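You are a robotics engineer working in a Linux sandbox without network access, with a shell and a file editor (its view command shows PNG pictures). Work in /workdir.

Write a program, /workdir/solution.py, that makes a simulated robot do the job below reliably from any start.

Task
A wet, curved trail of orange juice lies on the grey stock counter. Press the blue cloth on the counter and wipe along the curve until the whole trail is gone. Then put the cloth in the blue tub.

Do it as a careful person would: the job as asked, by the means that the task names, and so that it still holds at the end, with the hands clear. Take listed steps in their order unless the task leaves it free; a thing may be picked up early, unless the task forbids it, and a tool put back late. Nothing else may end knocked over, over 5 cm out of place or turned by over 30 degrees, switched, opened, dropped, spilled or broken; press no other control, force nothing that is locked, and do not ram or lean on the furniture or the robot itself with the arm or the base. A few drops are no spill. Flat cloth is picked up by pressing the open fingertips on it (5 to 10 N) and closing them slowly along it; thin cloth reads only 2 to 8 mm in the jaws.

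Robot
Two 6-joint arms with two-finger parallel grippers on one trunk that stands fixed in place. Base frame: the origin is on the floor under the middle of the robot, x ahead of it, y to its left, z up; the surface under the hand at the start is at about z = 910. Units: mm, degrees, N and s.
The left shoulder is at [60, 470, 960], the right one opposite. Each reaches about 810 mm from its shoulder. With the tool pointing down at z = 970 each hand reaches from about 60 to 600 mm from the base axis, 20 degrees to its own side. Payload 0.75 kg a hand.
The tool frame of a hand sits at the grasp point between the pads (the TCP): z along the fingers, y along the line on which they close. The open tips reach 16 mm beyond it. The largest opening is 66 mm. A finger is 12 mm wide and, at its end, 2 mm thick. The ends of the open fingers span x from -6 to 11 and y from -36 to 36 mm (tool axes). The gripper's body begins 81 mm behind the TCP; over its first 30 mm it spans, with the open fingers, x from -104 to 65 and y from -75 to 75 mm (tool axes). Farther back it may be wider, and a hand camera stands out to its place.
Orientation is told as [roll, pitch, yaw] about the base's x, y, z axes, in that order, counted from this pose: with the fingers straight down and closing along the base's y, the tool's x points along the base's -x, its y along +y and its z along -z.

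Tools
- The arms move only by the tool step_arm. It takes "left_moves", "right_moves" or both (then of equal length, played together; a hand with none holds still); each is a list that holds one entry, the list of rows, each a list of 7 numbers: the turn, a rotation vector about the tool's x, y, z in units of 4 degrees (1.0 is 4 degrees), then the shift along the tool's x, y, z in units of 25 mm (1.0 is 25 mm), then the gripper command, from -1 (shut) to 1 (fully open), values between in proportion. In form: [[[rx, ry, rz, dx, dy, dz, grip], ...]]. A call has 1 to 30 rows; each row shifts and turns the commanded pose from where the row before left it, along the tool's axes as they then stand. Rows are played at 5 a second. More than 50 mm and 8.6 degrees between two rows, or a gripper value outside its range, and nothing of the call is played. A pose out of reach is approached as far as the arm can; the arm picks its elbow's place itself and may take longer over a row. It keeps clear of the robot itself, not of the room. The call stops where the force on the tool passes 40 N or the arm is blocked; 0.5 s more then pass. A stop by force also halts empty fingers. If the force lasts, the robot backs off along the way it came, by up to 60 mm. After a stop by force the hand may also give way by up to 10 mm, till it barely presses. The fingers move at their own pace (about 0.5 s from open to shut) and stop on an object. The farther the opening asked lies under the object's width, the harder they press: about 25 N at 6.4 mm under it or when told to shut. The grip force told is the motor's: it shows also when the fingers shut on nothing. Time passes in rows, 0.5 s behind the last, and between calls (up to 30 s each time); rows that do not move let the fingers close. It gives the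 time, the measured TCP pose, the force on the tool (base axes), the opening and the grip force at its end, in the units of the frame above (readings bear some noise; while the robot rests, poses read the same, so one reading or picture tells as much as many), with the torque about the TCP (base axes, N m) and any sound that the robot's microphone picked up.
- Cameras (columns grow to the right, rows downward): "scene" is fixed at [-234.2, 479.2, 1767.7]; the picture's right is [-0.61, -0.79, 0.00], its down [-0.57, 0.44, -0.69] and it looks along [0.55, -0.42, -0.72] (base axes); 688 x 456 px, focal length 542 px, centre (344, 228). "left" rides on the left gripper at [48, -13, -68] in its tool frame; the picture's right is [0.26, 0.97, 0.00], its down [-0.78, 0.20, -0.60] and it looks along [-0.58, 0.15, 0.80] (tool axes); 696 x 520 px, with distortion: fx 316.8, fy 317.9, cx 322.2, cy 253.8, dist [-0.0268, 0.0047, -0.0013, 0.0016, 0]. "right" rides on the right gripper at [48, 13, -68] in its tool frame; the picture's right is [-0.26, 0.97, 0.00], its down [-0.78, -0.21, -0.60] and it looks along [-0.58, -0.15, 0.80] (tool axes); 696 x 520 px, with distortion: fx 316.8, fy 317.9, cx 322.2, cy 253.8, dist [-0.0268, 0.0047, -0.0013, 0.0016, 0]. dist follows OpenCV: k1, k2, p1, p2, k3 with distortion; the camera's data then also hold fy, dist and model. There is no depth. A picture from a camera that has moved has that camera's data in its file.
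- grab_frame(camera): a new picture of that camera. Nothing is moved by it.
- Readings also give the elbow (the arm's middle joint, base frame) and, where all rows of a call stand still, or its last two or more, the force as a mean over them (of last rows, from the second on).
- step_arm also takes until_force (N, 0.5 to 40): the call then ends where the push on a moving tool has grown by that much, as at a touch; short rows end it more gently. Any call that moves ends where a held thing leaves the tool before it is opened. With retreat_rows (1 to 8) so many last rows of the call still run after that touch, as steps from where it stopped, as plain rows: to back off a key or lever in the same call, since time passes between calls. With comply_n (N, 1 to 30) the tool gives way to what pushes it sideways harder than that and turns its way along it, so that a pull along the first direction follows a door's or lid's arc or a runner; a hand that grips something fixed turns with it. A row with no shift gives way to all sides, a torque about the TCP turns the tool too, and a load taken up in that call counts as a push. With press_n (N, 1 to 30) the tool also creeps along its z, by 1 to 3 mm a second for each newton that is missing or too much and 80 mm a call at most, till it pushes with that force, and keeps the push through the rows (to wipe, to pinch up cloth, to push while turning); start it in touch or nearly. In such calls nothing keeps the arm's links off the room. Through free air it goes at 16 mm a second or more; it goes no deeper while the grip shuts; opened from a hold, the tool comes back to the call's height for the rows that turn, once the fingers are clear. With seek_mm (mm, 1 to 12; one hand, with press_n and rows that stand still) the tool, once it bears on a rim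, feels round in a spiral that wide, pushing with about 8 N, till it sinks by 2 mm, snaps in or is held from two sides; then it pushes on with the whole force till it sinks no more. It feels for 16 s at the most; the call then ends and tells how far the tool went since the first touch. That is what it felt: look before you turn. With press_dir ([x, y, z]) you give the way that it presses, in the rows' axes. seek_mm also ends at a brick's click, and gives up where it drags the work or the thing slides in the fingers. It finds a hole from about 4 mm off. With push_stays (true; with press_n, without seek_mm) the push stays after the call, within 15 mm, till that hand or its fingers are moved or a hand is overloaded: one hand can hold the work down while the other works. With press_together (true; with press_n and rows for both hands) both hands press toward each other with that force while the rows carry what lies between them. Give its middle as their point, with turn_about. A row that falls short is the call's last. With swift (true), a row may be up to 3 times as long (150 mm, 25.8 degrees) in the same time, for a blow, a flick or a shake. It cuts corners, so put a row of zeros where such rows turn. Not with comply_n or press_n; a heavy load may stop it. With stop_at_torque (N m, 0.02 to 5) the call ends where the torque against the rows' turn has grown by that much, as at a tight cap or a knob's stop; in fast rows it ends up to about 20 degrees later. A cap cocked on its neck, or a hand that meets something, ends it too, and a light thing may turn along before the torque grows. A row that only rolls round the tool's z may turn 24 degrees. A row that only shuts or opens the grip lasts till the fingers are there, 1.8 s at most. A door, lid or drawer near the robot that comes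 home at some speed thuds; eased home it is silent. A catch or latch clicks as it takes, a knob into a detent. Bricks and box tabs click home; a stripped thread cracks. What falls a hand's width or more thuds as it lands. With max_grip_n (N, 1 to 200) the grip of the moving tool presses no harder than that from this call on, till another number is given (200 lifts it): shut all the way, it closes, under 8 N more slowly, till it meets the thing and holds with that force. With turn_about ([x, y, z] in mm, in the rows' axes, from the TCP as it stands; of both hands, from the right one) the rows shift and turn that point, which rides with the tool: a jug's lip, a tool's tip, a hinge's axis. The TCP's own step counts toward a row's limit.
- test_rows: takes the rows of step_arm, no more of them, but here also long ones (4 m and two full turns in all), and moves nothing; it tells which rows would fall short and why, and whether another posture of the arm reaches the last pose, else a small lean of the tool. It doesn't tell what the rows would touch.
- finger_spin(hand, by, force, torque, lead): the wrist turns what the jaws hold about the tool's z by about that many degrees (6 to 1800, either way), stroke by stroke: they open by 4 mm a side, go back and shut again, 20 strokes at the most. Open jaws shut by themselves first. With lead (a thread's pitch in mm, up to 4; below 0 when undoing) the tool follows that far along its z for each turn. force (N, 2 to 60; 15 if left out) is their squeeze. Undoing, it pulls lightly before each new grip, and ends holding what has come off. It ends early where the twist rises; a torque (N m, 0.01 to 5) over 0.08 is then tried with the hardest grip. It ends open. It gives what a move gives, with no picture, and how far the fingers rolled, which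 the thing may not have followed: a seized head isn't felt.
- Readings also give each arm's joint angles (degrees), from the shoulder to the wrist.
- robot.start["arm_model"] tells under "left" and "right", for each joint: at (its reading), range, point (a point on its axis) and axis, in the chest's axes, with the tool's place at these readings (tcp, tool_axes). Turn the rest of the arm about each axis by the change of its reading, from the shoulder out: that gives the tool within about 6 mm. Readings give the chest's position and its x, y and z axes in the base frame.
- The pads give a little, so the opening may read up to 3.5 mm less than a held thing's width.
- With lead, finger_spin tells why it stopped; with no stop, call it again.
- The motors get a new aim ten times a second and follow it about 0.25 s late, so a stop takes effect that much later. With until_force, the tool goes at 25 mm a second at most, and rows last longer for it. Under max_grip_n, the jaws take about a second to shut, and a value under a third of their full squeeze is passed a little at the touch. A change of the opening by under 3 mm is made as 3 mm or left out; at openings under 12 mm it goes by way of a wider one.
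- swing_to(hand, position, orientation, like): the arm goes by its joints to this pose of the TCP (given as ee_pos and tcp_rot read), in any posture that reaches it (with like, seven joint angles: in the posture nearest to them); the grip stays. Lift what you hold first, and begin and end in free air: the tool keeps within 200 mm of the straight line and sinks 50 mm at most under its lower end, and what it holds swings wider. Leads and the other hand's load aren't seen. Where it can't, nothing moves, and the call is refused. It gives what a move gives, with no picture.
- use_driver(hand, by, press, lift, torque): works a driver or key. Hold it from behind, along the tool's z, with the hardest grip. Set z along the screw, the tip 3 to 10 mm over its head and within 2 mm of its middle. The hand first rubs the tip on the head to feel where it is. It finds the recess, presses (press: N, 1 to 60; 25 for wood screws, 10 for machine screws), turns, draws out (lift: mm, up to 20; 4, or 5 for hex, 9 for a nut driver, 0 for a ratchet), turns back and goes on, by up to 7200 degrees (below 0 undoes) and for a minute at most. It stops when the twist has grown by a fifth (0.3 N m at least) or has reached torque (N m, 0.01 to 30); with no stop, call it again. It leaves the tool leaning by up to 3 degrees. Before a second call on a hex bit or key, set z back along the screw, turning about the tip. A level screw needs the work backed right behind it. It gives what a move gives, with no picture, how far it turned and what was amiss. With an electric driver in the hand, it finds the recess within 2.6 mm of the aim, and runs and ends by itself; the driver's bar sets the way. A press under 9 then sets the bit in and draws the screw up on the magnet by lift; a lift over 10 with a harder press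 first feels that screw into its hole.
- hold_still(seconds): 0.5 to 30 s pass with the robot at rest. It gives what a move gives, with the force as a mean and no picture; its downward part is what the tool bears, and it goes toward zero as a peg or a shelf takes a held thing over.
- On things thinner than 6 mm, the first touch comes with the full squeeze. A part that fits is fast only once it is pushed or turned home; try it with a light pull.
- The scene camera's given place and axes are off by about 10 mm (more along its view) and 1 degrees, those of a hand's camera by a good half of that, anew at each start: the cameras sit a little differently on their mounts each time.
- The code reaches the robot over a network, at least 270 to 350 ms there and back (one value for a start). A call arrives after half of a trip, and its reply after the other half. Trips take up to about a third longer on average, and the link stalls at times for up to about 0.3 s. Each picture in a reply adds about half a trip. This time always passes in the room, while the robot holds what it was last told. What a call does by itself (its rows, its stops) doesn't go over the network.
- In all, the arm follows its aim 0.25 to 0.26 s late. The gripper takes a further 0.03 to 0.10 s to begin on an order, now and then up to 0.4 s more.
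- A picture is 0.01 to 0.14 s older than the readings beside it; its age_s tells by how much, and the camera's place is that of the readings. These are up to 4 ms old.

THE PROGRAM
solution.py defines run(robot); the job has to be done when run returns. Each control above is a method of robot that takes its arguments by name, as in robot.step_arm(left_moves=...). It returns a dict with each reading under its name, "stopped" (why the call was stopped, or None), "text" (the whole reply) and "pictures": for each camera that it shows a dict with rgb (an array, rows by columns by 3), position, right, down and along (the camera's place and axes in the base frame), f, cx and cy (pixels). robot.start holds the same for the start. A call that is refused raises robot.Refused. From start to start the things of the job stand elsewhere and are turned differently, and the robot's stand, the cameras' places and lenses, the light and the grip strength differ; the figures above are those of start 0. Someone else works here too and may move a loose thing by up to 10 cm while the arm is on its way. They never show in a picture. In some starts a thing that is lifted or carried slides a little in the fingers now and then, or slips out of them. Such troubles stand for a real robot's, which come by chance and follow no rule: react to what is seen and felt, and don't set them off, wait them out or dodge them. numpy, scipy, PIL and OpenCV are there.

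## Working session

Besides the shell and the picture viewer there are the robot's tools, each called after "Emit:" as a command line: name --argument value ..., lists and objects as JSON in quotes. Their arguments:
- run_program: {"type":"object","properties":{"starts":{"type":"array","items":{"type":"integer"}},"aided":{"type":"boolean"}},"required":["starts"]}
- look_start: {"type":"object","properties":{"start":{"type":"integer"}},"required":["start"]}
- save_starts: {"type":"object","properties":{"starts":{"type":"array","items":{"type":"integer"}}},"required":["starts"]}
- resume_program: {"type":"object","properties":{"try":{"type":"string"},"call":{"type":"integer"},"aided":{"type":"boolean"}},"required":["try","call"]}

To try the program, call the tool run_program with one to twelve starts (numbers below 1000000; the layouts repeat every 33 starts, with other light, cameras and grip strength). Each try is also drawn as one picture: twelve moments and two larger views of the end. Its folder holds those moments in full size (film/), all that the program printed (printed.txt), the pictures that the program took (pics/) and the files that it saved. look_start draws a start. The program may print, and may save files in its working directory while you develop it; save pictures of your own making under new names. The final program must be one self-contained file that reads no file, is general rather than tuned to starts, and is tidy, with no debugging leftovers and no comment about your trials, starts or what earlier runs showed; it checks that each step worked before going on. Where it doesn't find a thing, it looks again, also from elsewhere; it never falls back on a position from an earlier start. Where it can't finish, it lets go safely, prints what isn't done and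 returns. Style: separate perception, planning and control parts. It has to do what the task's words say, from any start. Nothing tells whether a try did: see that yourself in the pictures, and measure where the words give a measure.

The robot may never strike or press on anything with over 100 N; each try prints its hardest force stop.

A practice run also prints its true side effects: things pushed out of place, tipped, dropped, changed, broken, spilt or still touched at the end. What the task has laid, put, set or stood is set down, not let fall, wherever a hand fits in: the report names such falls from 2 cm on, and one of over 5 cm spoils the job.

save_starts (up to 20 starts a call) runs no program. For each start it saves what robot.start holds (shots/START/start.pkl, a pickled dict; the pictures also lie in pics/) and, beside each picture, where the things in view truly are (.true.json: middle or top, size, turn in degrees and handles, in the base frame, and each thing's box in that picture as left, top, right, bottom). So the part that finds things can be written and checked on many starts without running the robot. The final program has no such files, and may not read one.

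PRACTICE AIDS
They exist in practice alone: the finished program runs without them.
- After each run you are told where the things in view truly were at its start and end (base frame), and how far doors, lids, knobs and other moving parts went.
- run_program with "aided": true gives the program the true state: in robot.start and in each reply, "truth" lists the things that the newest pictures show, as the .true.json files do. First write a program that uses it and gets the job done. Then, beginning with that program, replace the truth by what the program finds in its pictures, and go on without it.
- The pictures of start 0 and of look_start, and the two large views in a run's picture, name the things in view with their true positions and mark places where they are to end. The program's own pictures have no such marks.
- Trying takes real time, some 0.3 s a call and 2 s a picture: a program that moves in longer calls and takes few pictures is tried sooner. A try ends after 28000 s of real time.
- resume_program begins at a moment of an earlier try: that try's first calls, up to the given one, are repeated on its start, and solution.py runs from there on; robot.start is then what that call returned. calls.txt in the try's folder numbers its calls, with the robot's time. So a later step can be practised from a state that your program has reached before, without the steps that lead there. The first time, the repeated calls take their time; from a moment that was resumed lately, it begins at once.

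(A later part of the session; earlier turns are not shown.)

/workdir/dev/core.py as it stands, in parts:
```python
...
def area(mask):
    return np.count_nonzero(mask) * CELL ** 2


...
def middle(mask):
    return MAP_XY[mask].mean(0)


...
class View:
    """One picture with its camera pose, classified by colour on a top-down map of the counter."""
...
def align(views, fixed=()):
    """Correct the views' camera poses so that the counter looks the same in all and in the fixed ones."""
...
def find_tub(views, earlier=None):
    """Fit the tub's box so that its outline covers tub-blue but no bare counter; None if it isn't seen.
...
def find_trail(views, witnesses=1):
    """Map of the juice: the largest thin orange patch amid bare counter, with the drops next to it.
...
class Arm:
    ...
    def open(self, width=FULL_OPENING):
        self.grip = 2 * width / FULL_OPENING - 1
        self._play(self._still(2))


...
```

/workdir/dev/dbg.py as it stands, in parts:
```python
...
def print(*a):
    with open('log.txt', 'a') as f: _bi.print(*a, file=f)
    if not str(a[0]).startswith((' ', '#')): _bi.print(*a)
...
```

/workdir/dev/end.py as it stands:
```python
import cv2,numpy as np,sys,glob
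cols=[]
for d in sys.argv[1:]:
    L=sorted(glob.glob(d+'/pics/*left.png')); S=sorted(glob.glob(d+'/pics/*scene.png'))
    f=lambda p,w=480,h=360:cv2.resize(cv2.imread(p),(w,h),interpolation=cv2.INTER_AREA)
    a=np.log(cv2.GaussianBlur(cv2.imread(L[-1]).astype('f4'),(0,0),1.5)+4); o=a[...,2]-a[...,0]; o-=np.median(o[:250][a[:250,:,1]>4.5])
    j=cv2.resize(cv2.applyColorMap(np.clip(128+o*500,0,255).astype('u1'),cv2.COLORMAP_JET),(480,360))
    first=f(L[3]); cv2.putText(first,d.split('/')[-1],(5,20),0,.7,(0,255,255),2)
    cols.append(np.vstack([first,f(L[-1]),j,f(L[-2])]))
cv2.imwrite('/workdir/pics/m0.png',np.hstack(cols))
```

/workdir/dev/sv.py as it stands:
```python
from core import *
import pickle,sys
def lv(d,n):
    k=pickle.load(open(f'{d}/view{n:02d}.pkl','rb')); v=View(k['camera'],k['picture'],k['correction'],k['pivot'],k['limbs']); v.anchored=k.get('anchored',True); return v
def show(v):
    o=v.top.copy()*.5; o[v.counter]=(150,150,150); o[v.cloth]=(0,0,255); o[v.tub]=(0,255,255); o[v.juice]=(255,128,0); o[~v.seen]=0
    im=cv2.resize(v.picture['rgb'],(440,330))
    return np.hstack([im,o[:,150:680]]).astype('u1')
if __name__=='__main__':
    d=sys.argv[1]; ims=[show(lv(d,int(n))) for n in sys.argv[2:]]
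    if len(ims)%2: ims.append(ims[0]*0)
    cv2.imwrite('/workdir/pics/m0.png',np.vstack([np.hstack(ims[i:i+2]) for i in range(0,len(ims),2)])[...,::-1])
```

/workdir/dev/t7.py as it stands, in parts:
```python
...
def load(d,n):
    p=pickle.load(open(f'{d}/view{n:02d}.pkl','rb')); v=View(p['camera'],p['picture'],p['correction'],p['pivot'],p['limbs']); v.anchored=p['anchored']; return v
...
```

Emit:
run_program --starts '[20,21,22,23,24,25,26,27,28,29,30,31]'

```text
start 20: the program ran to its end; ended at 103 s after 50 calls; force stops 0; side effects: none; picture: runs/015_start20/film.png
truly, at the start (base frame, mm): microfibre cloth middle [401.0, -121.0, 913.0], its own corners [[248.0, 20.0, 913.0], [260.0, -264.0, 913.0], [546.0, -257.0, 913.0], [534.0, 27.0, 915.0]], 100% lying open; returns tub middle [378.0, 489.0, 945.0], turned -51.0 degrees; lid middle [680.0, -400.0, 1149.0], turned -100.0 degrees; cleaner bottle middle [680.0, -400.0, 1034.0], turned -100.0 degrees; ink pad middle [670.0, 80.0, 918.0], turned -90.0 degrees
truly, at the end (base frame, mm): microfibre cloth middle [368.0, 467.0, 940.0], its own corners [[340.0, 488.0, 916.0], [375.0, 446.0, 918.0], [452.0, 429.0, 917.0], [382.0, 454.0, 919.0]], 20% lying open; returns tub middle [378.0, 489.0, 945.0], turned -51.0 degrees; lid middle [680.0, -400.0, 1149.0], turned -100.0 degrees; cleaner bottle middle [680.0, -400.0, 1034.0], turned -100.0 degrees; ink pad middle [670.0, 80.0, 918.0], turned -90.0 degrees
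truly, parts that move: stapler arm turns from 0 (shut) to 9 (open) degrees: -0 at the start, -0 to -0 on the way, -0 at the end; top stock counter drawer slides from 0 (shut) to 475 (open) mm: 0 at the start, 0 to 0 on the way, 0 at the end; left stock counter cupboard door turns from 0 (shut) to 94 (open) degrees: 0 at the start, 0 to 0 on the way, 0 at the end; second stock counter drawer slides from 0 (shut) to 475 (open) mm: 0 at the start, 0 to 0 on the way, 0 at the end
Done: the trail is gone and the cloth is in the tub.

start 21: the program ran to its end; ended at 110 s after 50 calls; force stops 0; side effects: none; picture: runs/015_start21/film.png
truly, at the start (base frame, mm): microfibre cloth middle [401.0, -121.0, 913.0], its own corners [[248.0, 20.0, 913.0], [260.0, -264.0, 913.0], [546.0, -257.0, 913.0], [534.0, 27.0, 915.0]], 100% lying open; returns tub middle [401.0, 411.0, 945.0], turned 10.0 degrees; lid middle [680.0, -400.0, 1149.0], turned -100.0 degrees; cleaner bottle middle [680.0, -400.0, 1034.0], turned -100.0 degrees; ink pad middle [670.0, 80.0, 918.0], turned -90.0 degrees
truly, at the end (base frame, mm): microfibre cloth middle [401.0, 409.0, 939.0], its own corners [[305.0, 417.0, 918.0], [395.0, 377.0, 920.0], [442.0, 368.0, 917.0], [378.0, 460.0, 916.0]], 24% lying open; returns tub middle [401.0, 411.0, 945.0], turned 10.0 degrees; lid middle [680.0, -400.0, 1149.0], turned -100.0 degrees; cleaner bottle middle [680.0, -400.0, 1034.0], turned -100.0 degrees; ink pad middle [670.0, 80.0, 918.0], turned -90.0 degrees
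truly, parts that move: stapler arm turns from 0 (shut) to 9 (open) degrees: -0 at the start, -0 to -0 on the way, -0 at the end; light switch rocker turns from -7 (shut) to 7 (open) degrees: 7 at the start, 7 to 7 on the way, 7 at the end
Done: the trail is gone and the cloth is in the tub.

start 22: the program ran to its end; ended at 114 s after 50 calls; force stops 0; side effects: none; picture: runs/015_start22/film.png
truly, at the start (base frame, mm): microfibre cloth middle [451.0, -121.0, 913.0], its own corners [[298.0, 20.0, 913.0], [310.0, -264.0, 913.0], [596.0, -257.0, 913.0], [584.0, 27.0, 915.0]], 100% lying open; returns tub middle [482.0, 572.0, 945.0], turned 50.0 degrees; lid middle [730.0, -400.0, 1149.0], turned -100.0 degrees
truly, at the end (base frame, mm): microfibre cloth middle [482.0, 583.0, 940.0], its own corners [[428.0, 558.0, 916.0], [507.0, 582.0, 917.0], [509.0, 671.0, 917.0], [463.0, 627.0, 917.0]], 23% lying open; returns tub middle [482.0, 572.0, 945.0], turned 51.0 degrees; lid middle [730.0, -400.0, 1149.0], turned -100.0 degrees
truly, parts that move: stapler arm turns from 0 (shut) to 9 (open) degrees: -0 at the start, -0 to -0 on the way, -0 at the end; top stock counter drawer slides from 0 (shut) to 475 (open) mm: 0 at the start, 0 to 0 on the way, 0 at the end; left stock counter cupboard door turns from 0 (shut) to 94 (open) degrees: 0 at the start, 0 to 0 on the way, 0 at the end; light switch rocker turns from -7 (shut) to 7 (open) degrees: 7 at the start, 7 to 7 on the way, 7 at the end
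Done: the trail is gone and the cloth is in the tub.

start 23: the program ran to its end; ended at 110 s after 55 calls; force stops 0; side effects: none; picture: runs/015_start23/film.png
truly, at the start (base frame, mm): microfibre cloth middle [401.0, -171.0, 913.0], its own corners [[248.0, -30.0, 913.0], [260.0, -314.0, 913.0], [546.0, -307.0, 913.0], [534.0, -23.0, 915.0]], 100% lying open; returns tub middle [514.0, 348.0, 945.0], turned 4.0 degrees
truly, at the end (base frame, mm): microfibre cloth middle [510.0, 351.0, 940.0], its own corners [[418.0, 387.0, 920.0], [519.0, 310.0, 919.0], [576.0, 288.0, 917.0], [507.0, 367.0, 916.0]], 20% lying open; returns tub middle [514.0, 348.0, 945.0], turned 4.0 degrees; lid middle [680.0, -450.0, 1149.0], turned -100.0 degrees; cleaner bottle middle [680.0, -450.0, 1034.0], turned -100.0 degrees
truly, parts that move: stapler arm turns from 0 (shut) to 9 (open) degrees: -0 at the start, -0 to -0 on the way, -0 at the end; top stock counter drawer slides from 0 (shut) to 475 (open) mm: 0 at the start, 0 to 0 on the way, 0 at the end; light switch rocker turns from -7 (shut) to 7 (open) degrees: 7 at the start, 7 to 7 on the way, 7 at the end; left stock counter cupboard door turns from 0 (shut) to 94 (open) degrees: 0 at the start, 0 to 0 on the way, 0 at the end; second stock counter drawer slides from 0 (shut) to 475 (open) mm: 0 at the start, 0 to 0 on the way, 0 at the end
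Done: the trail is gone and the cloth is in the tub.

start 24: the program ran to its end; ended at 100 s after 50 calls; force stops 0; side effects: none; picture: runs/015_start24/film.png
truly, at the start (base frame, mm): microfibre cloth middle [451.0, -121.0, 913.0], its own corners [[298.0, 20.0, 913.0], [310.0, -264.0, 913.0], [596.0, -257.0, 913.0], [584.0, 27.0, 915.0]], 100% lying open; returns tub middle [568.0, 528.0, 945.0], turned 90.0 degrees; lid middle [730.0, -400.0, 1149.0], turned -100.0 degrees
truly, at the end (base frame, mm): microfibre cloth middle [569.0, 502.0, 940.0], its own corners [[535.0, 533.0, 917.0], [587.0, 466.0, 917.0], [635.0, 454.0, 917.0], [577.0, 499.0, 917.0]], 19% lying open; returns tub middle [568.0, 528.0, 945.0], turned 91.0 degrees; lid middle [730.0, -400.0, 1149.0], turned -100.0 degrees
truly, parts that move: stapler arm turns from 0 (shut) to 9 (open) degrees: -0 at the start, -0 to -0 on the way, -0 at the end; top stock counter drawer slides from 0 (shut) to 475 (open) mm: 0 at the start, 0 to 0 on the way, 0 at the end; light switch rocker turns from -7 (shut) to 7 (open) degrees: 7 at the start, 7 to 7 on the way, 7 at the end; left stock counter cupboard door turns from 0 (shut) to 94 (open) degrees: 0 at the start, 0 to 0 on the way, 0 at the end
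Done: the trail is gone and the cloth is in the tub.

start 25: the program ran to its end; ended at 112 s after 51 calls; force stops 0; side effects: none; picture: runs/015_start25/film.png
truly, at the start (base frame, mm): microfibre cloth middle [401.0, -171.0, 913.0], its own corners [[248.0, -30.0, 913.0], [260.0, -314.0, 913.0], [546.0, -307.0, 913.0], [534.0, -23.0, 915.0]], 100% lying open; returns tub middle [497.0, 504.0, 945.0], turned -110.0 degrees; measuring jug middle [640.0, -230.0, 982.0], turned 110.0 degrees; tape dispenser middle [670.0, 250.0, 946.0], turned -96.0 degrees
truly, at the end (base frame, mm): microfibre cloth middle [492.0, 507.0, 937.0], its own corners [[430.0, 471.0, 917.0], [519.0, 471.0, 920.0], [571.0, 479.0, 917.0], [481.0, 566.0, 919.0]], 22% lying open; returns tub middle [497.0, 504.0, 945.0], turned -110.0 degrees; lid middle [680.0, -450.0, 1149.0], turned -100.0 degrees; cleaner bottle middle [680.0, -450.0, 1034.0], turned -100.0 degrees
truly, parts that move: stapler arm turns from 0 (shut) to 9 (open) degrees: -0 at the start, -0 to -0 on the way, -0 at the end; top stock counter drawer slides from 0 (shut) to 475 (open) mm: 0 at the start, 0 to 0 on the way, 0 at the end; light switch rocker turns from -7 (shut) to 7 (open) degrees: 7 at the start, 7 to 7 on the way, 7 at the end; left stock counter cupboard door turns from 0 (shut) to 94 (open) degrees: 0 at the start, 0 to 0 on the way, 0 at the end; second stock counter drawer slides from 0 (shut) to 475 (open) mm: 0 at the start, 0 to 0 on the way, 0 at the end
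Done: the trail is gone and the cloth is in the tub.

start 26: the program ran to its end; ended at 109 s after 51 calls; force stops 0; side effects: none; picture: runs/015_start26/film.png
truly, at the start (base frame, mm): microfibre cloth middle [501.0, -121.0, 913.0], its own corners [[348.0, 20.0, 913.0], [360.0, -264.0, 913.0], [646.0, -257.0, 913.0], [634.0, 27.0, 915.0]], 100% lying open; returns tub middle [568.0, 426.0, 945.0], turned 138.0 degrees
truly, at the end (base frame, mm): microfibre cloth middle [566.0, 438.0, 942.0], its own corners [[465.0, 445.0, 918.0], [582.0, 432.0, 917.0], [616.0, 489.0, 917.0], [572.0, 464.0, 916.0]], 22% lying open; returns tub middle [568.0, 426.0, 945.0], turned 138.0 degrees
truly, parts that move: top stock counter drawer slides from 0 (shut) to 475 (open) mm: 0 at the start, 0 to 0 on the way, 0 at the end; stapler arm turns from 0 (shut) to 9 (open) degrees: -0 at the start, -0 to -0 on the way, -0 at the end; left stock counter cupboard door turns from 0 (shut) to 94 (open) degrees: 0 at the start, 0 to 0 on the way, 0 at the end; second stock counter drawer slides from 0 (shut) to 475 (open) mm: 0 at the start, 0 to 0 on the way, 0 at the end; light switch rocker turns from -7 (shut) to 7 (open) degrees: 7 at the start, 7 to 7 on the way, 7 at the end
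Done: the trail is gone and the cloth is in the tub.

start 27: the program ran to its end; ended at 103 s after 50 calls; force stops 0; side effects: none; picture: runs/015_start27/film.png
truly, at the start (base frame, mm): microfibre cloth middle [501.0, -121.0, 913.0], its own corners [[348.0, 20.0, 913.0], [360.0, -264.0, 913.0], [646.0, -257.0, 913.0], [634.0, 27.0, 915.0]], 100% lying open; returns tub middle [542.0, 302.0, 945.0], turned 3.0 degrees
truly, at the end (base frame, mm): microfibre cloth middle [552.0, 307.0, 937.0], its own corners [[445.0, 368.0, 917.0], [526.0, 305.0, 916.0], [637.0, 229.0, 917.0], [593.0, 376.0, 922.0]], 26% lying open; returns tub middle [542.0, 302.0, 945.0], turned 3.0 degrees
truly, parts that move: top stock counter drawer slides from 0 (shut) to 475 (open) mm: 0 at the start, 0 to 0 on the way, 0 at the end; left stock counter cupboard door turns from 0 (shut) to 94 (open) degrees: 0 at the start, 0 to 0 on the way, 0 at the end; stapler arm turns from 0 (shut) to 9 (open) degrees: -0 at the start, -0 to -0 on the way, -0 at the end
Done: the trail is gone and the cloth is in the tub.

start 28: the program ran to its end; ended at 110 s after 51 calls; force stops 0; side effects: none; picture: runs/015_start28/film.png
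truly, at the start (base frame, mm): microfibre cloth middle [451.0, -121.0, 913.0], its own corners [[298.0, 20.0, 913.0], [310.0, -264.0, 913.0], [596.0, -257.0, 913.0], [584.0, 27.0, 915.0]], 100% lying open; returns tub middle [395.0, 470.0, 945.0], turned 154.0 degrees; lid middle [730.0, -400.0, 1149.0], turned -100.0 degrees
truly, at the end (base frame, mm): microfibre cloth middle [383.0, 456.0, 941.0], its own corners [[316.0, 474.0, 917.0], [373.0, 435.0, 917.0], [426.0, 421.0, 917.0], [377.0, 476.0, 921.0]], 21% lying open; returns tub middle [395.0, 470.0, 945.0], turned 154.0 degrees; lid middle [730.0, -400.0, 1149.0], turned -100.0 degrees
truly, parts that move: top stock counter drawer slides from 0 (shut) to 475 (open) mm: 0 at the start, 0 to 0 on the way, 0 at the end; stapler arm turns from 0 (shut) to 9 (open) degrees: -0 at the start, -0 to -0 on the way, -0 at the end
Done: the trail is gone and the cloth is in the tub.

start 29: the program ran to its end; ended at 110 s after 50 calls; force stops 0; side effects: none; picture: runs/015_start29/film.png
truly, at the start (base frame, mm): microfibre cloth middle [401.0, -121.0, 913.0], its own corners [[248.0, 20.0, 913.0], [260.0, -264.0, 913.0], [546.0, -257.0, 913.0], [534.0, 27.0, 915.0]], 100% lying open; returns tub middle [407.0, 444.0, 945.0], turned 173.0 degrees; lid middle [680.0, -400.0, 1149.0], turned -100.0 degrees; cleaner bottle middle [680.0, -400.0, 1034.0], turned -100.0 degrees
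truly, at the end (base frame, mm): microfibre cloth middle [397.0, 441.0, 938.0], its own corners [[315.0, 376.0, 919.0], [423.0, 410.0, 917.0], [464.0, 410.0, 917.0], [391.0, 471.0, 917.0]], 23% lying open; returns tub middle [407.0, 444.0, 945.0], turned 173.0 degrees; lid middle [680.0, -400.0, 1149.0], turned -100.0 degrees; cleaner bottle middle [680.0, -400.0, 1034.0], turned -100.0 degrees; ink pad middle [670.0, 80.0, 918.0], turned -90.0 degrees
truly, parts that move: stapler arm turns from 0 (shut) to 9 (open) degrees: -0 at the start, -0 to -0 on the way, -0 at the end; top stock counter drawer slides from 0 (shut) to 475 (open) mm: 0 at the start, 0 to 0 on the way, 0 at the end; light switch rocker turns from -7 (shut) to 7 (open) degrees: 7 at the start, 7 to 7 on the way, 7 at the end
Done: the trail is gone and the cloth is in the tub.

start 30: the program ran to its end; ended at 125 s after 56 calls; force stops 0; side effects: none; picture: runs/015_start30/film.png
truly, at the start (base frame, mm): microfibre cloth middle [451.0, -271.0, 913.0], its own corners [[298.0, -130.0, 913.0], [309.0, -414.0, 913.0], [596.0, -407.0, 913.0], [584.0, -123.0, 915.0]], 100% lying open; returns tub middle [493.0, 299.0, 945.0], turned 19.0 degrees
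truly, at the end (base frame, mm): microfibre cloth middle [487.0, 312.0, 941.0], its own corners [[390.0, 314.0, 920.0], [490.0, 311.0, 916.0], [572.0, 357.0, 917.0], [487.0, 370.0, 917.0]], 22% lying open; returns tub middle [493.0, 299.0, 945.0], turned 19.0 degrees; lid middle [730.0, -550.0, 1149.0], turned -100.0 degrees
truly, parts that move: stapler arm turns from 0 (shut) to 9 (open) degrees: -0 at the start, -0 to -0 on the way, -0 at the end; top stock counter drawer slides from 0 (shut) to 475 (open) mm: 0 at the start, 0 to 0 on the way, 0 at the end; left stock counter cupboard door turns from 0 (shut) to 94 (open) degrees: 0 at the start, 0 to 0 on the way, 0 at the end; second stock counter drawer slides from 0 (shut) to 475 (open) mm: 0 at the start, 0 to 0 on the way, 0 at the end; light switch rocker turns from -7 (shut) to 7 (open) degrees: 7 at the start, 7 to 7 on the way, 7 at the end
Done: the trail is gone and the cloth is in the tub.

start 31: the program ran to its end; ended at 105 s after 50 calls; force stops 0; side effects: none; picture: runs/015_start31/film.png
truly, at the start (base frame, mm): microfibre cloth middle [501.0, -121.0, 913.0], its own corners [[348.0, 20.0, 913.0], [360.0, -264.0, 913.0], [646.0, -257.0, 913.0], [634.0, 27.0, 915.0]], 100% lying open; returns tub middle [535.0, 376.0, 945.0], turned 50.0 degrees
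truly, at the end (base frame, mm): microfibre cloth middle [521.0, 366.0, 939.0], its own corners [[466.0, 363.0, 917.0], [520.0, 340.0, 916.0], [559.0, 283.0, 917.0], [546.0, 390.0, 916.0]], 22% lying open; returns tub middle [535.0, 376.0, 945.0], turned 50.0 degrees
truly, parts that move: top stock counter drawer slides from 0 (shut) to 475 (open) mm: 0 at the start, 0 to 0 on the way, 0 at the end; stapler arm turns from 0 (shut) to 9 (open) degrees: -0 at the start, -0 to -0 on the way, -0 at the end; left stock counter cupboard door turns from 0 (shut) to 94 (open) degrees: 0 at the start, 0 to 0 on the way, 0 at the end; light switch rocker turns from -7 (shut) to 7 (open) degrees: 7 at the start, 7 to 7 on the way, 7 at the end
Done: the trail is gone and the cloth is in the tub.
```

```bash
cd /workdir; for g in "20 21 22 23 a" "24 25 26 27 b" "28 29 30 31 c"; do set -- $g; python3 dev/end.py runs/015_start$1 runs/015_start$2 runs/015_start$3 runs/015_start$4; cp pics/m0.png pics/r15$5.png; done
```

```text
(no output)
```

View /workdir/pics/r15a.png

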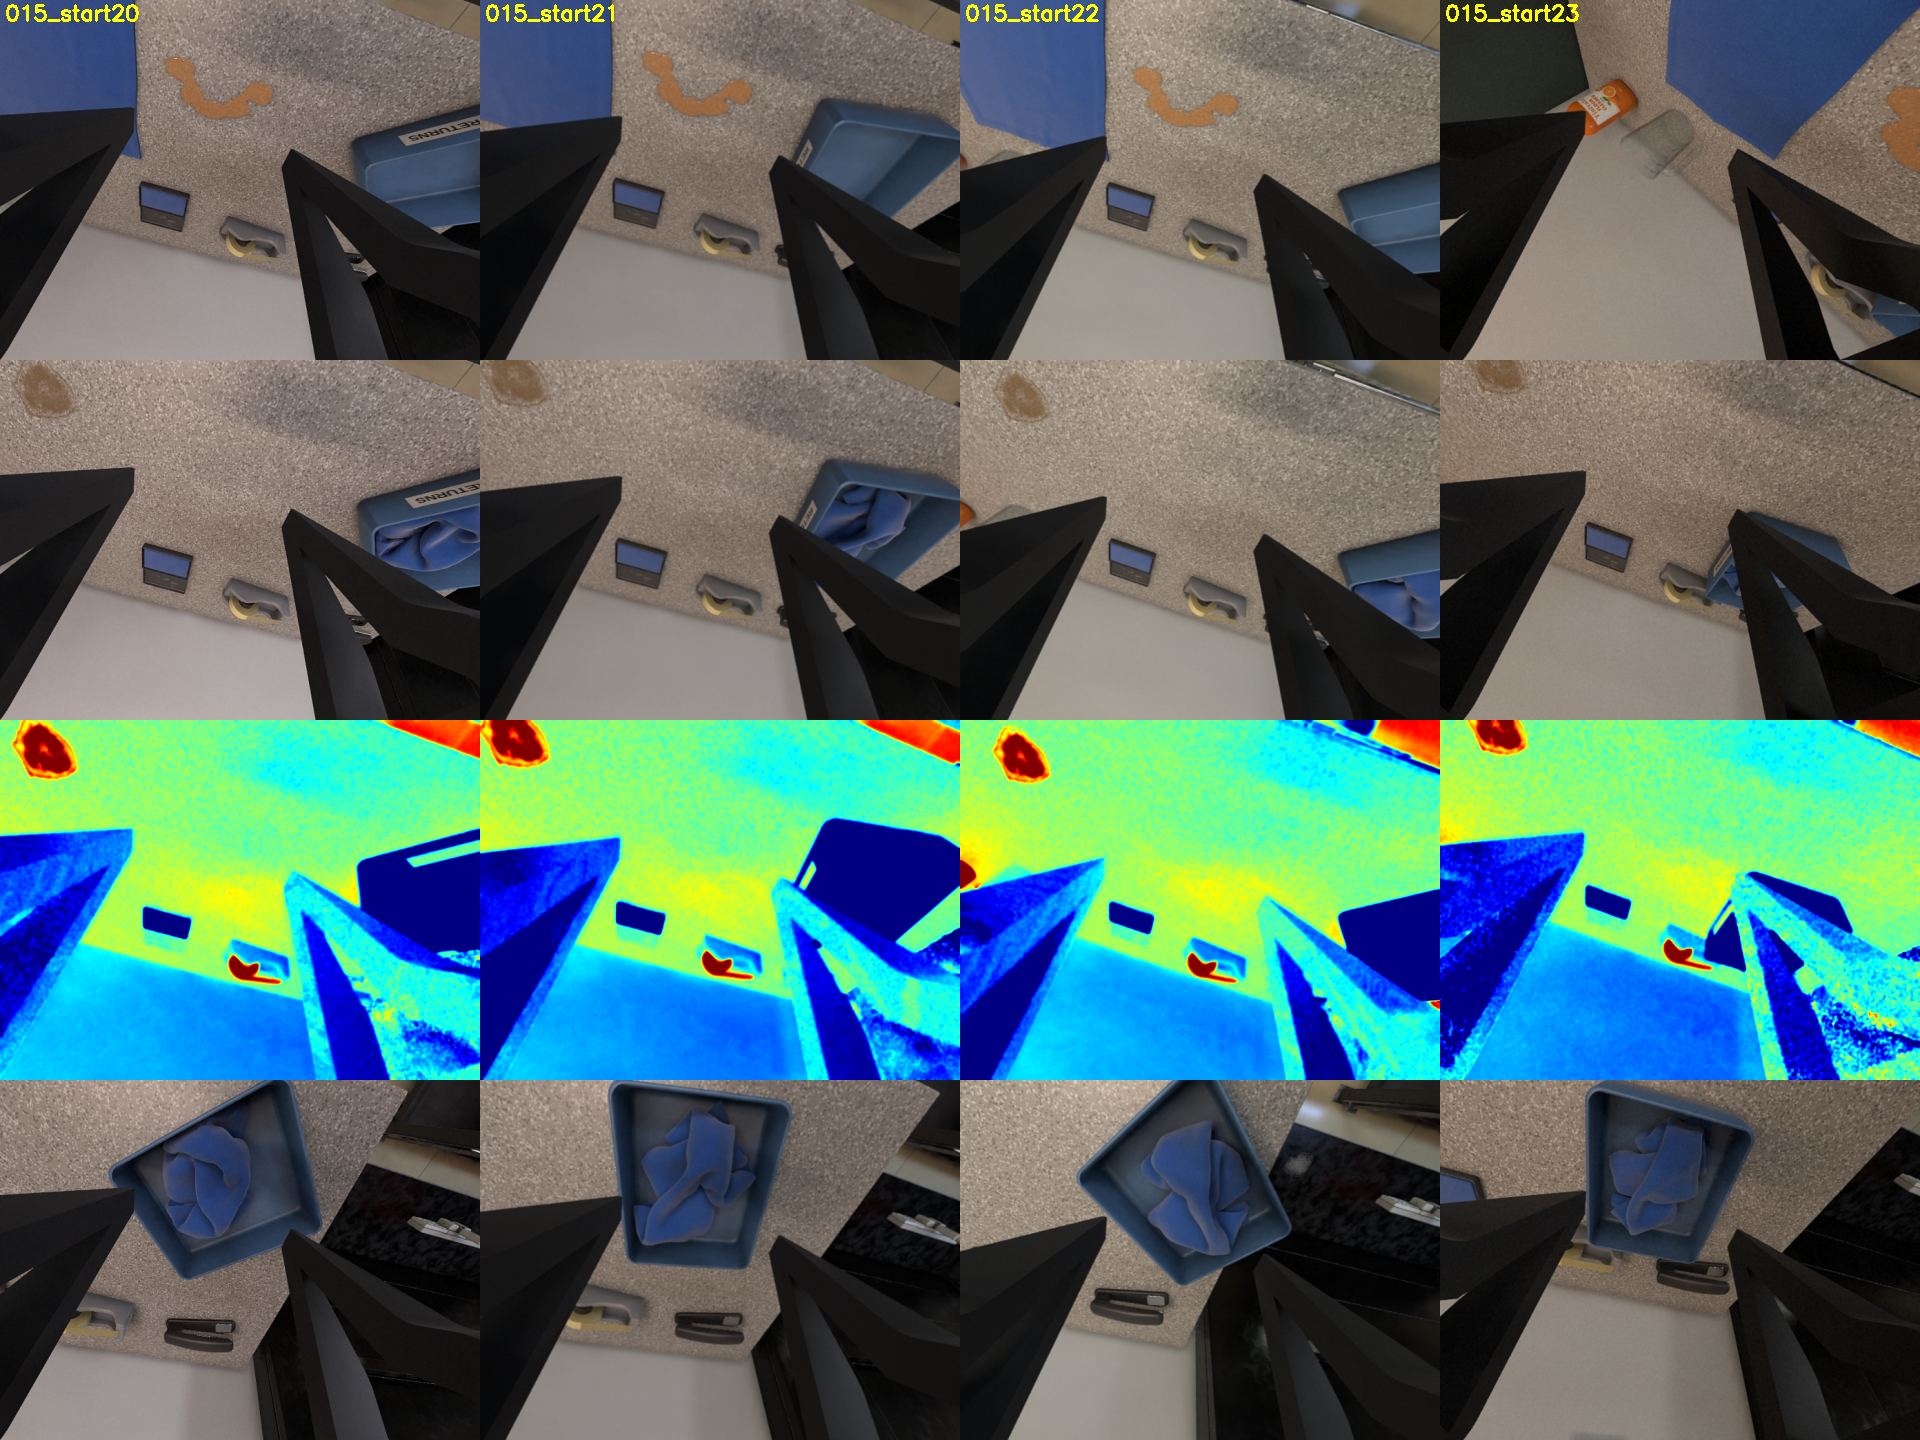

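View /workdir/pics/r15b.png

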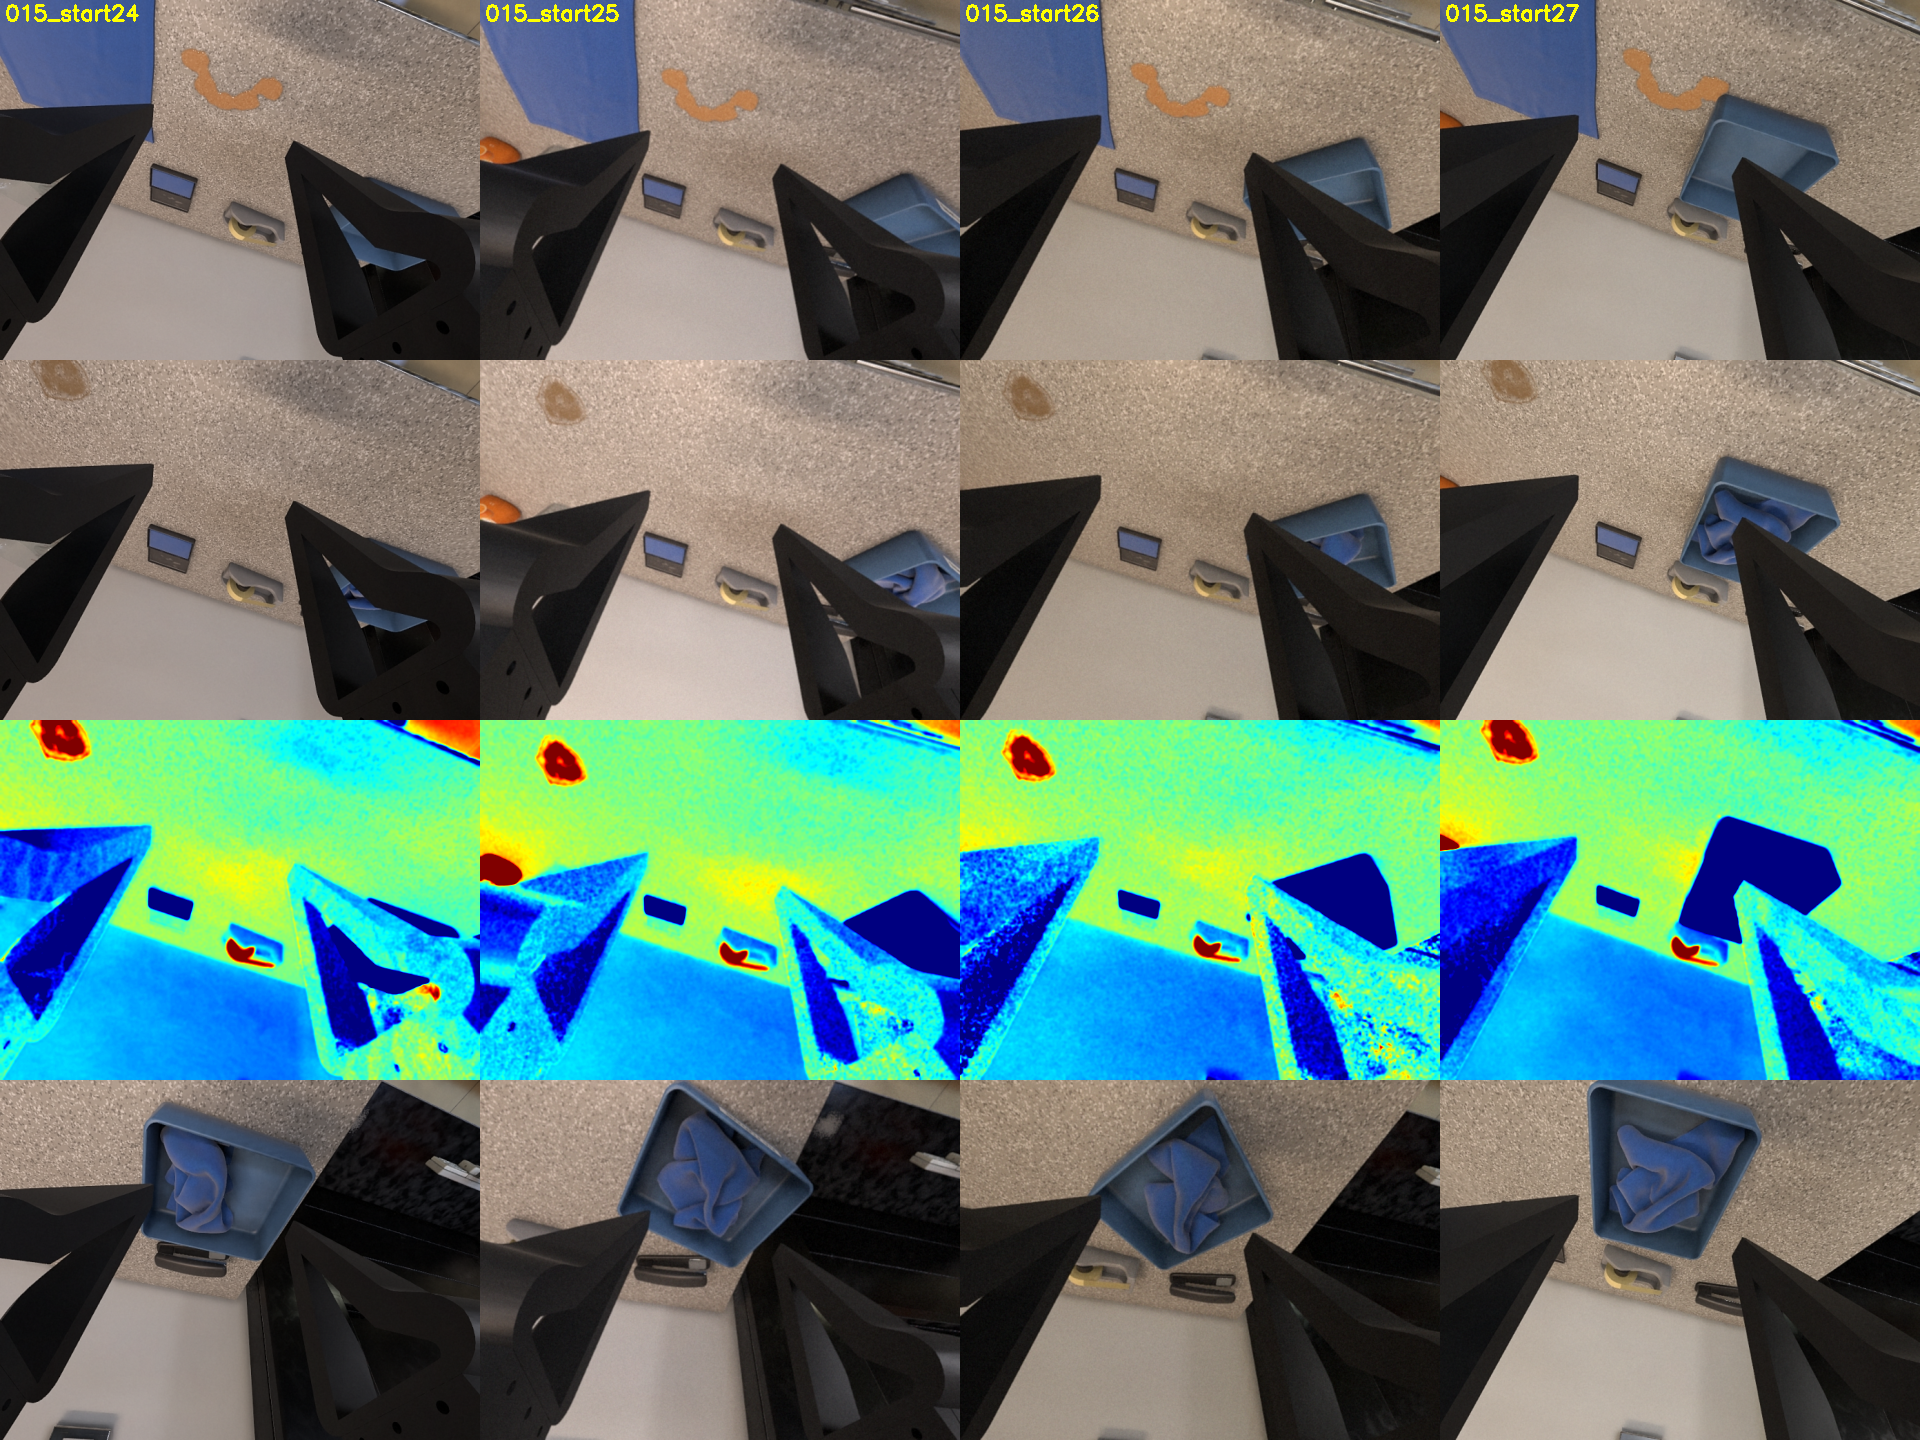

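View /workdir/pics/r15c.png

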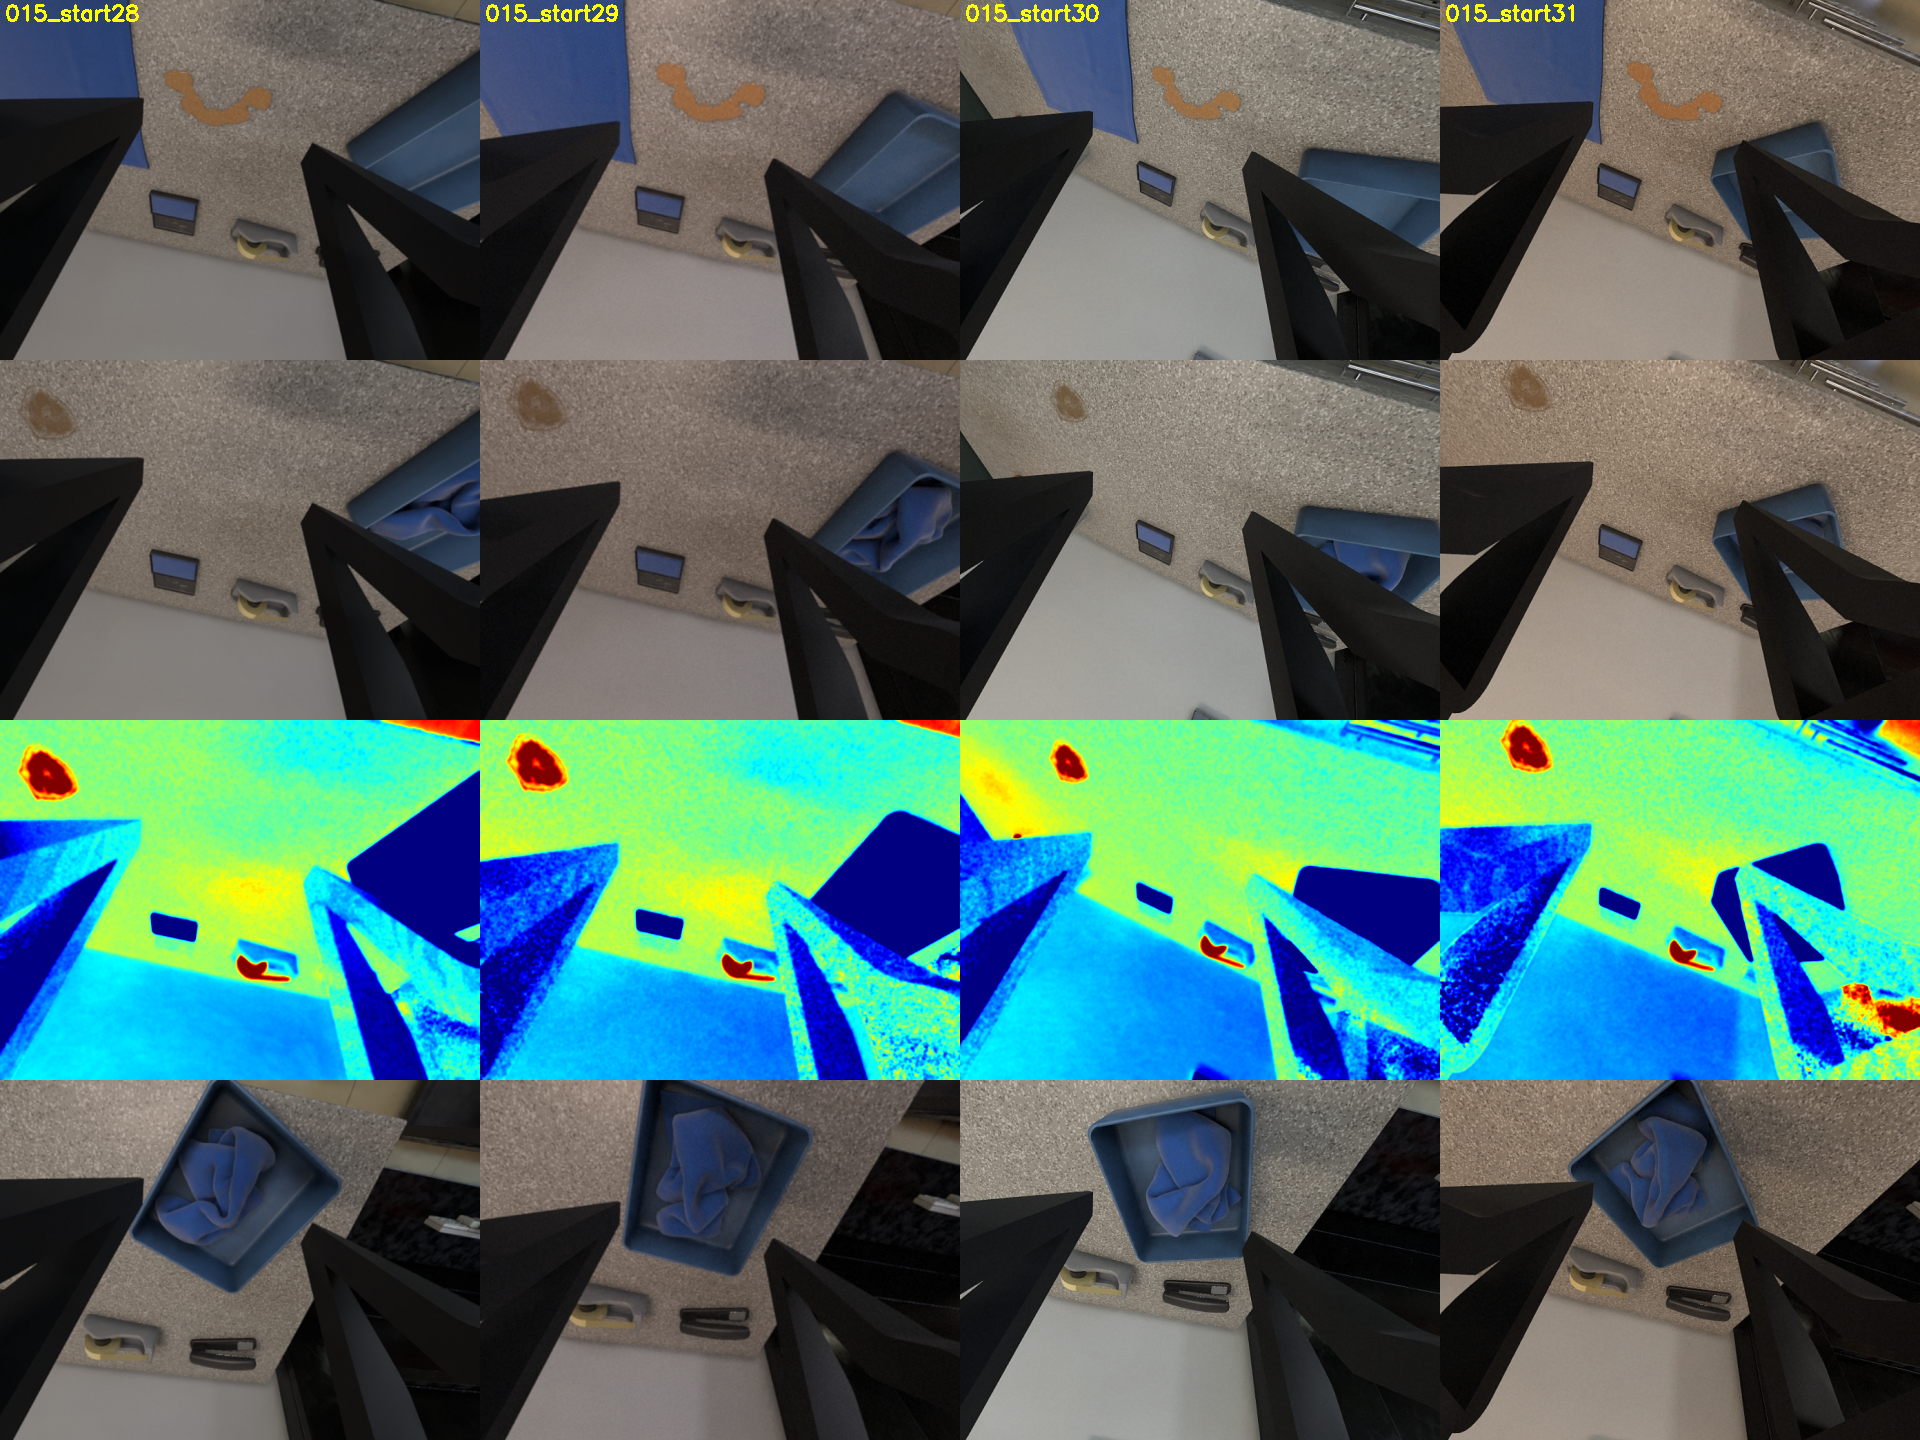

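```bash
cd /workdir; ls runs/015_start23/pics/*.png | xargs -n1 basename | tr '\n' ' '; echo; ls runs/015_start22/pics/*.png | xargs -n1 basename | tr '\n' ' '; echo; cut -c1-150 runs/015_start23/calls.txt | head -24; cat dev/sheet.py
```

```text
000_left.png 000_right.png 000_scene.png 001_scene.png 002_left.png 003_right.png 007_scene.png 008_left.png 010_scene.png 011_left.png 013_scene.png 014_left.png 016_scene.png 017_left.png 024_scene.png 034_scene.png 035_left.png 037_scene.png 038_left.png 040_scene.png 041_left.png 047_scene.png 051_scene.png 052_left.png 055_scene.png 062_scene.png 063_left.png 065_scene.png 066_left.png 
000_left.png 000_right.png 000_scene.png 001_scene.png 002_left.png 003_right.png 006_scene.png 007_left.png 009_scene.png 010_left.png 013_scene.png 014_left.png 020_scene.png 030_scene.png 031_left.png 033_scene.png 034_left.png 036_scene.png 037_left.png 043_scene.png 047_scene.png 048_left.png 051_scene.png 059_scene.png 060_left.png 062_scene.png 063_left.png 
1 0.2 s grab_frame
2 0.7 s grab_frame
3 1.2 s grab_frame
4 4.8 s step_arm
5 7.2 s step_arm
6 7.5 s grab_frame
7 8.0 s grab_frame
8 11.8 s step_arm
9 12.1 s grab_frame
10 12.5 s grab_frame
11 16.2 s step_arm
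12 16.5 s grab_frame
13 17.0 s grab_frame
14 21.1 s step_arm
15 21.4 s grab_frame
16 21.9 s grab_frame
17 24.4 s step_arm
18 26.8 s step_arm
19 29.2 s step_arm
20 33.8 s step_arm
21 34.1 s grab_frame
22 41.2 s step_arm
23 47.2 s step_arm
24 48.6 s step_arm
import sys,glob
from PIL import Image, ImageDraw
import os
fs=[]
for a in sys.argv[3:]: fs+=sorted(glob.glob(a))
cols=int(sys.argv[1]); w=int(sys.argv[2]); h=int(w*.72)
W=Image.new('RGB',(w*cols,h*((len(fs)+cols-1)//cols)))
for i,f in enumerate(fs):
    im=Image.open(f).convert('RGB'); k=min(w/im.width,h/im.height); im=im.resize((int(im.width*k),int(im.height*k)),Image.LANCZOS)
    ImageDraw.Draw(im).text((3,3),'/'.join(f.split('/')[-3::2]),fill=(255,255,0)); W.paste(im,((i%cols)*w,(i//cols)*h))
W.save('/workdir/pics/m0.png')
```

View /workdir/runs/015_start23/film.png

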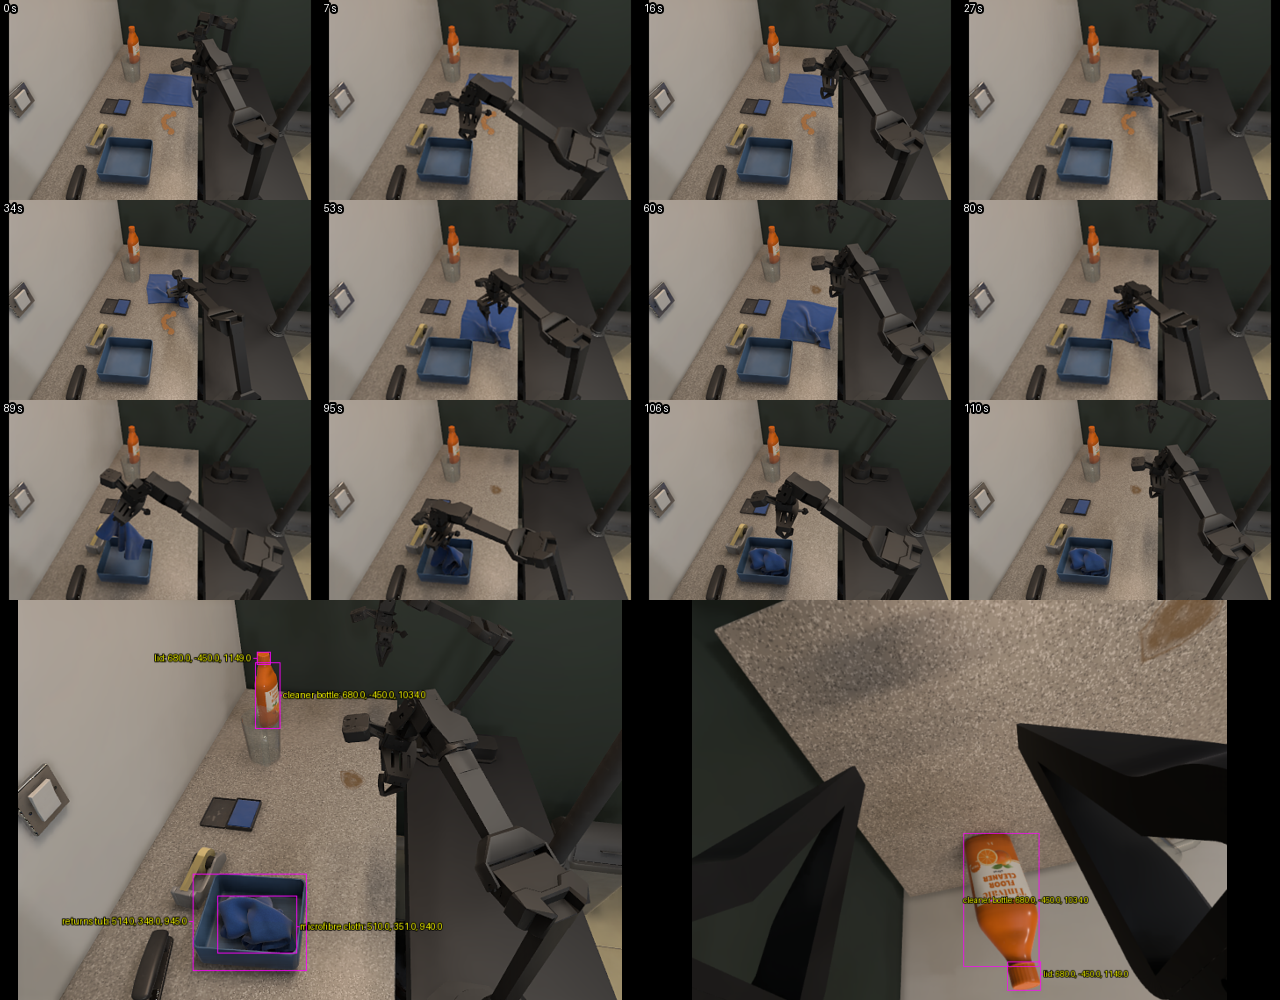

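```bash
cd /workdir/dev; cat ../runs/015_start23/pics/011_left.json | head -c 700; echo; cat > t8.py <<'E'
import sys,json,glob,numpy as np
from core import *
from sv import show
from PIL import Image
d=sys.argv[1]
def lv(n):
    p=glob.glob(f'{d}/pics/{n:03d}_*.png')[0]; k=json.load(open(p[:-3]+'json')); k['rgb']=np.array(Image.open(p).convert('RGB'))
    cam=p[:-4].split('_')[-1]
    piv=None
    if cam!='scene':
        piv=np.array(k['position'])+84*np.array(k['along'])
    return View(cam,k,np.zeros(6),piv)
vs=[lv(int(n)) for n in sys.argv[2:]]
g=vs[:3]; align(g); print([ (v.correction.round(0),v.anchored) for v in g])
t=find_trail(g); print('glance trail',None if t is None else (area(t),middle(t))); print('tub',find_tub(g))
ims=[show(v) for v in vs]
if len(ims)%2: ims.append(ims[0]*0)
cv2.imwrite('/workdir/pics/m0.png',np.vstack([np.hstack(ims[i:i+2]) for i in range(0,len(ims),2)])[...,::-1])
E
python3 t8.py ../runs/015_start23 1 2 3 8 11 14
```

```text
{"position": [207.0, -41.7, 1231.9], "right": [-0.0819, 0.7072, -0.7023], "down": [0.4858, 0.6436, 0.5914], "along": [0.8702, -0.2928, -0.3962], "f": 316.8, "cx": 322.2, "cy": 253.8, "fy": 317.9, "dist": [-0.0268, 0.0047, -0.0013, 0.0016, 0], "model": "radial", "age_s": 0.044}
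[(array([-0.,  5., -5., -1.,  0.,  1.]), True), (array([ 5., -8., -1.,  2., -2.,  4.]), True), (array([-5.,  7.,  5.,  5., -0.,  1.]), True)]
glance trail (np.float64(5820.0), array([ 695.95189003, -487.50927835]))
tub Tub(centre=array([511.84621756, 345.8131945 ]), yaw=np.float64(5.23433331956843))
```

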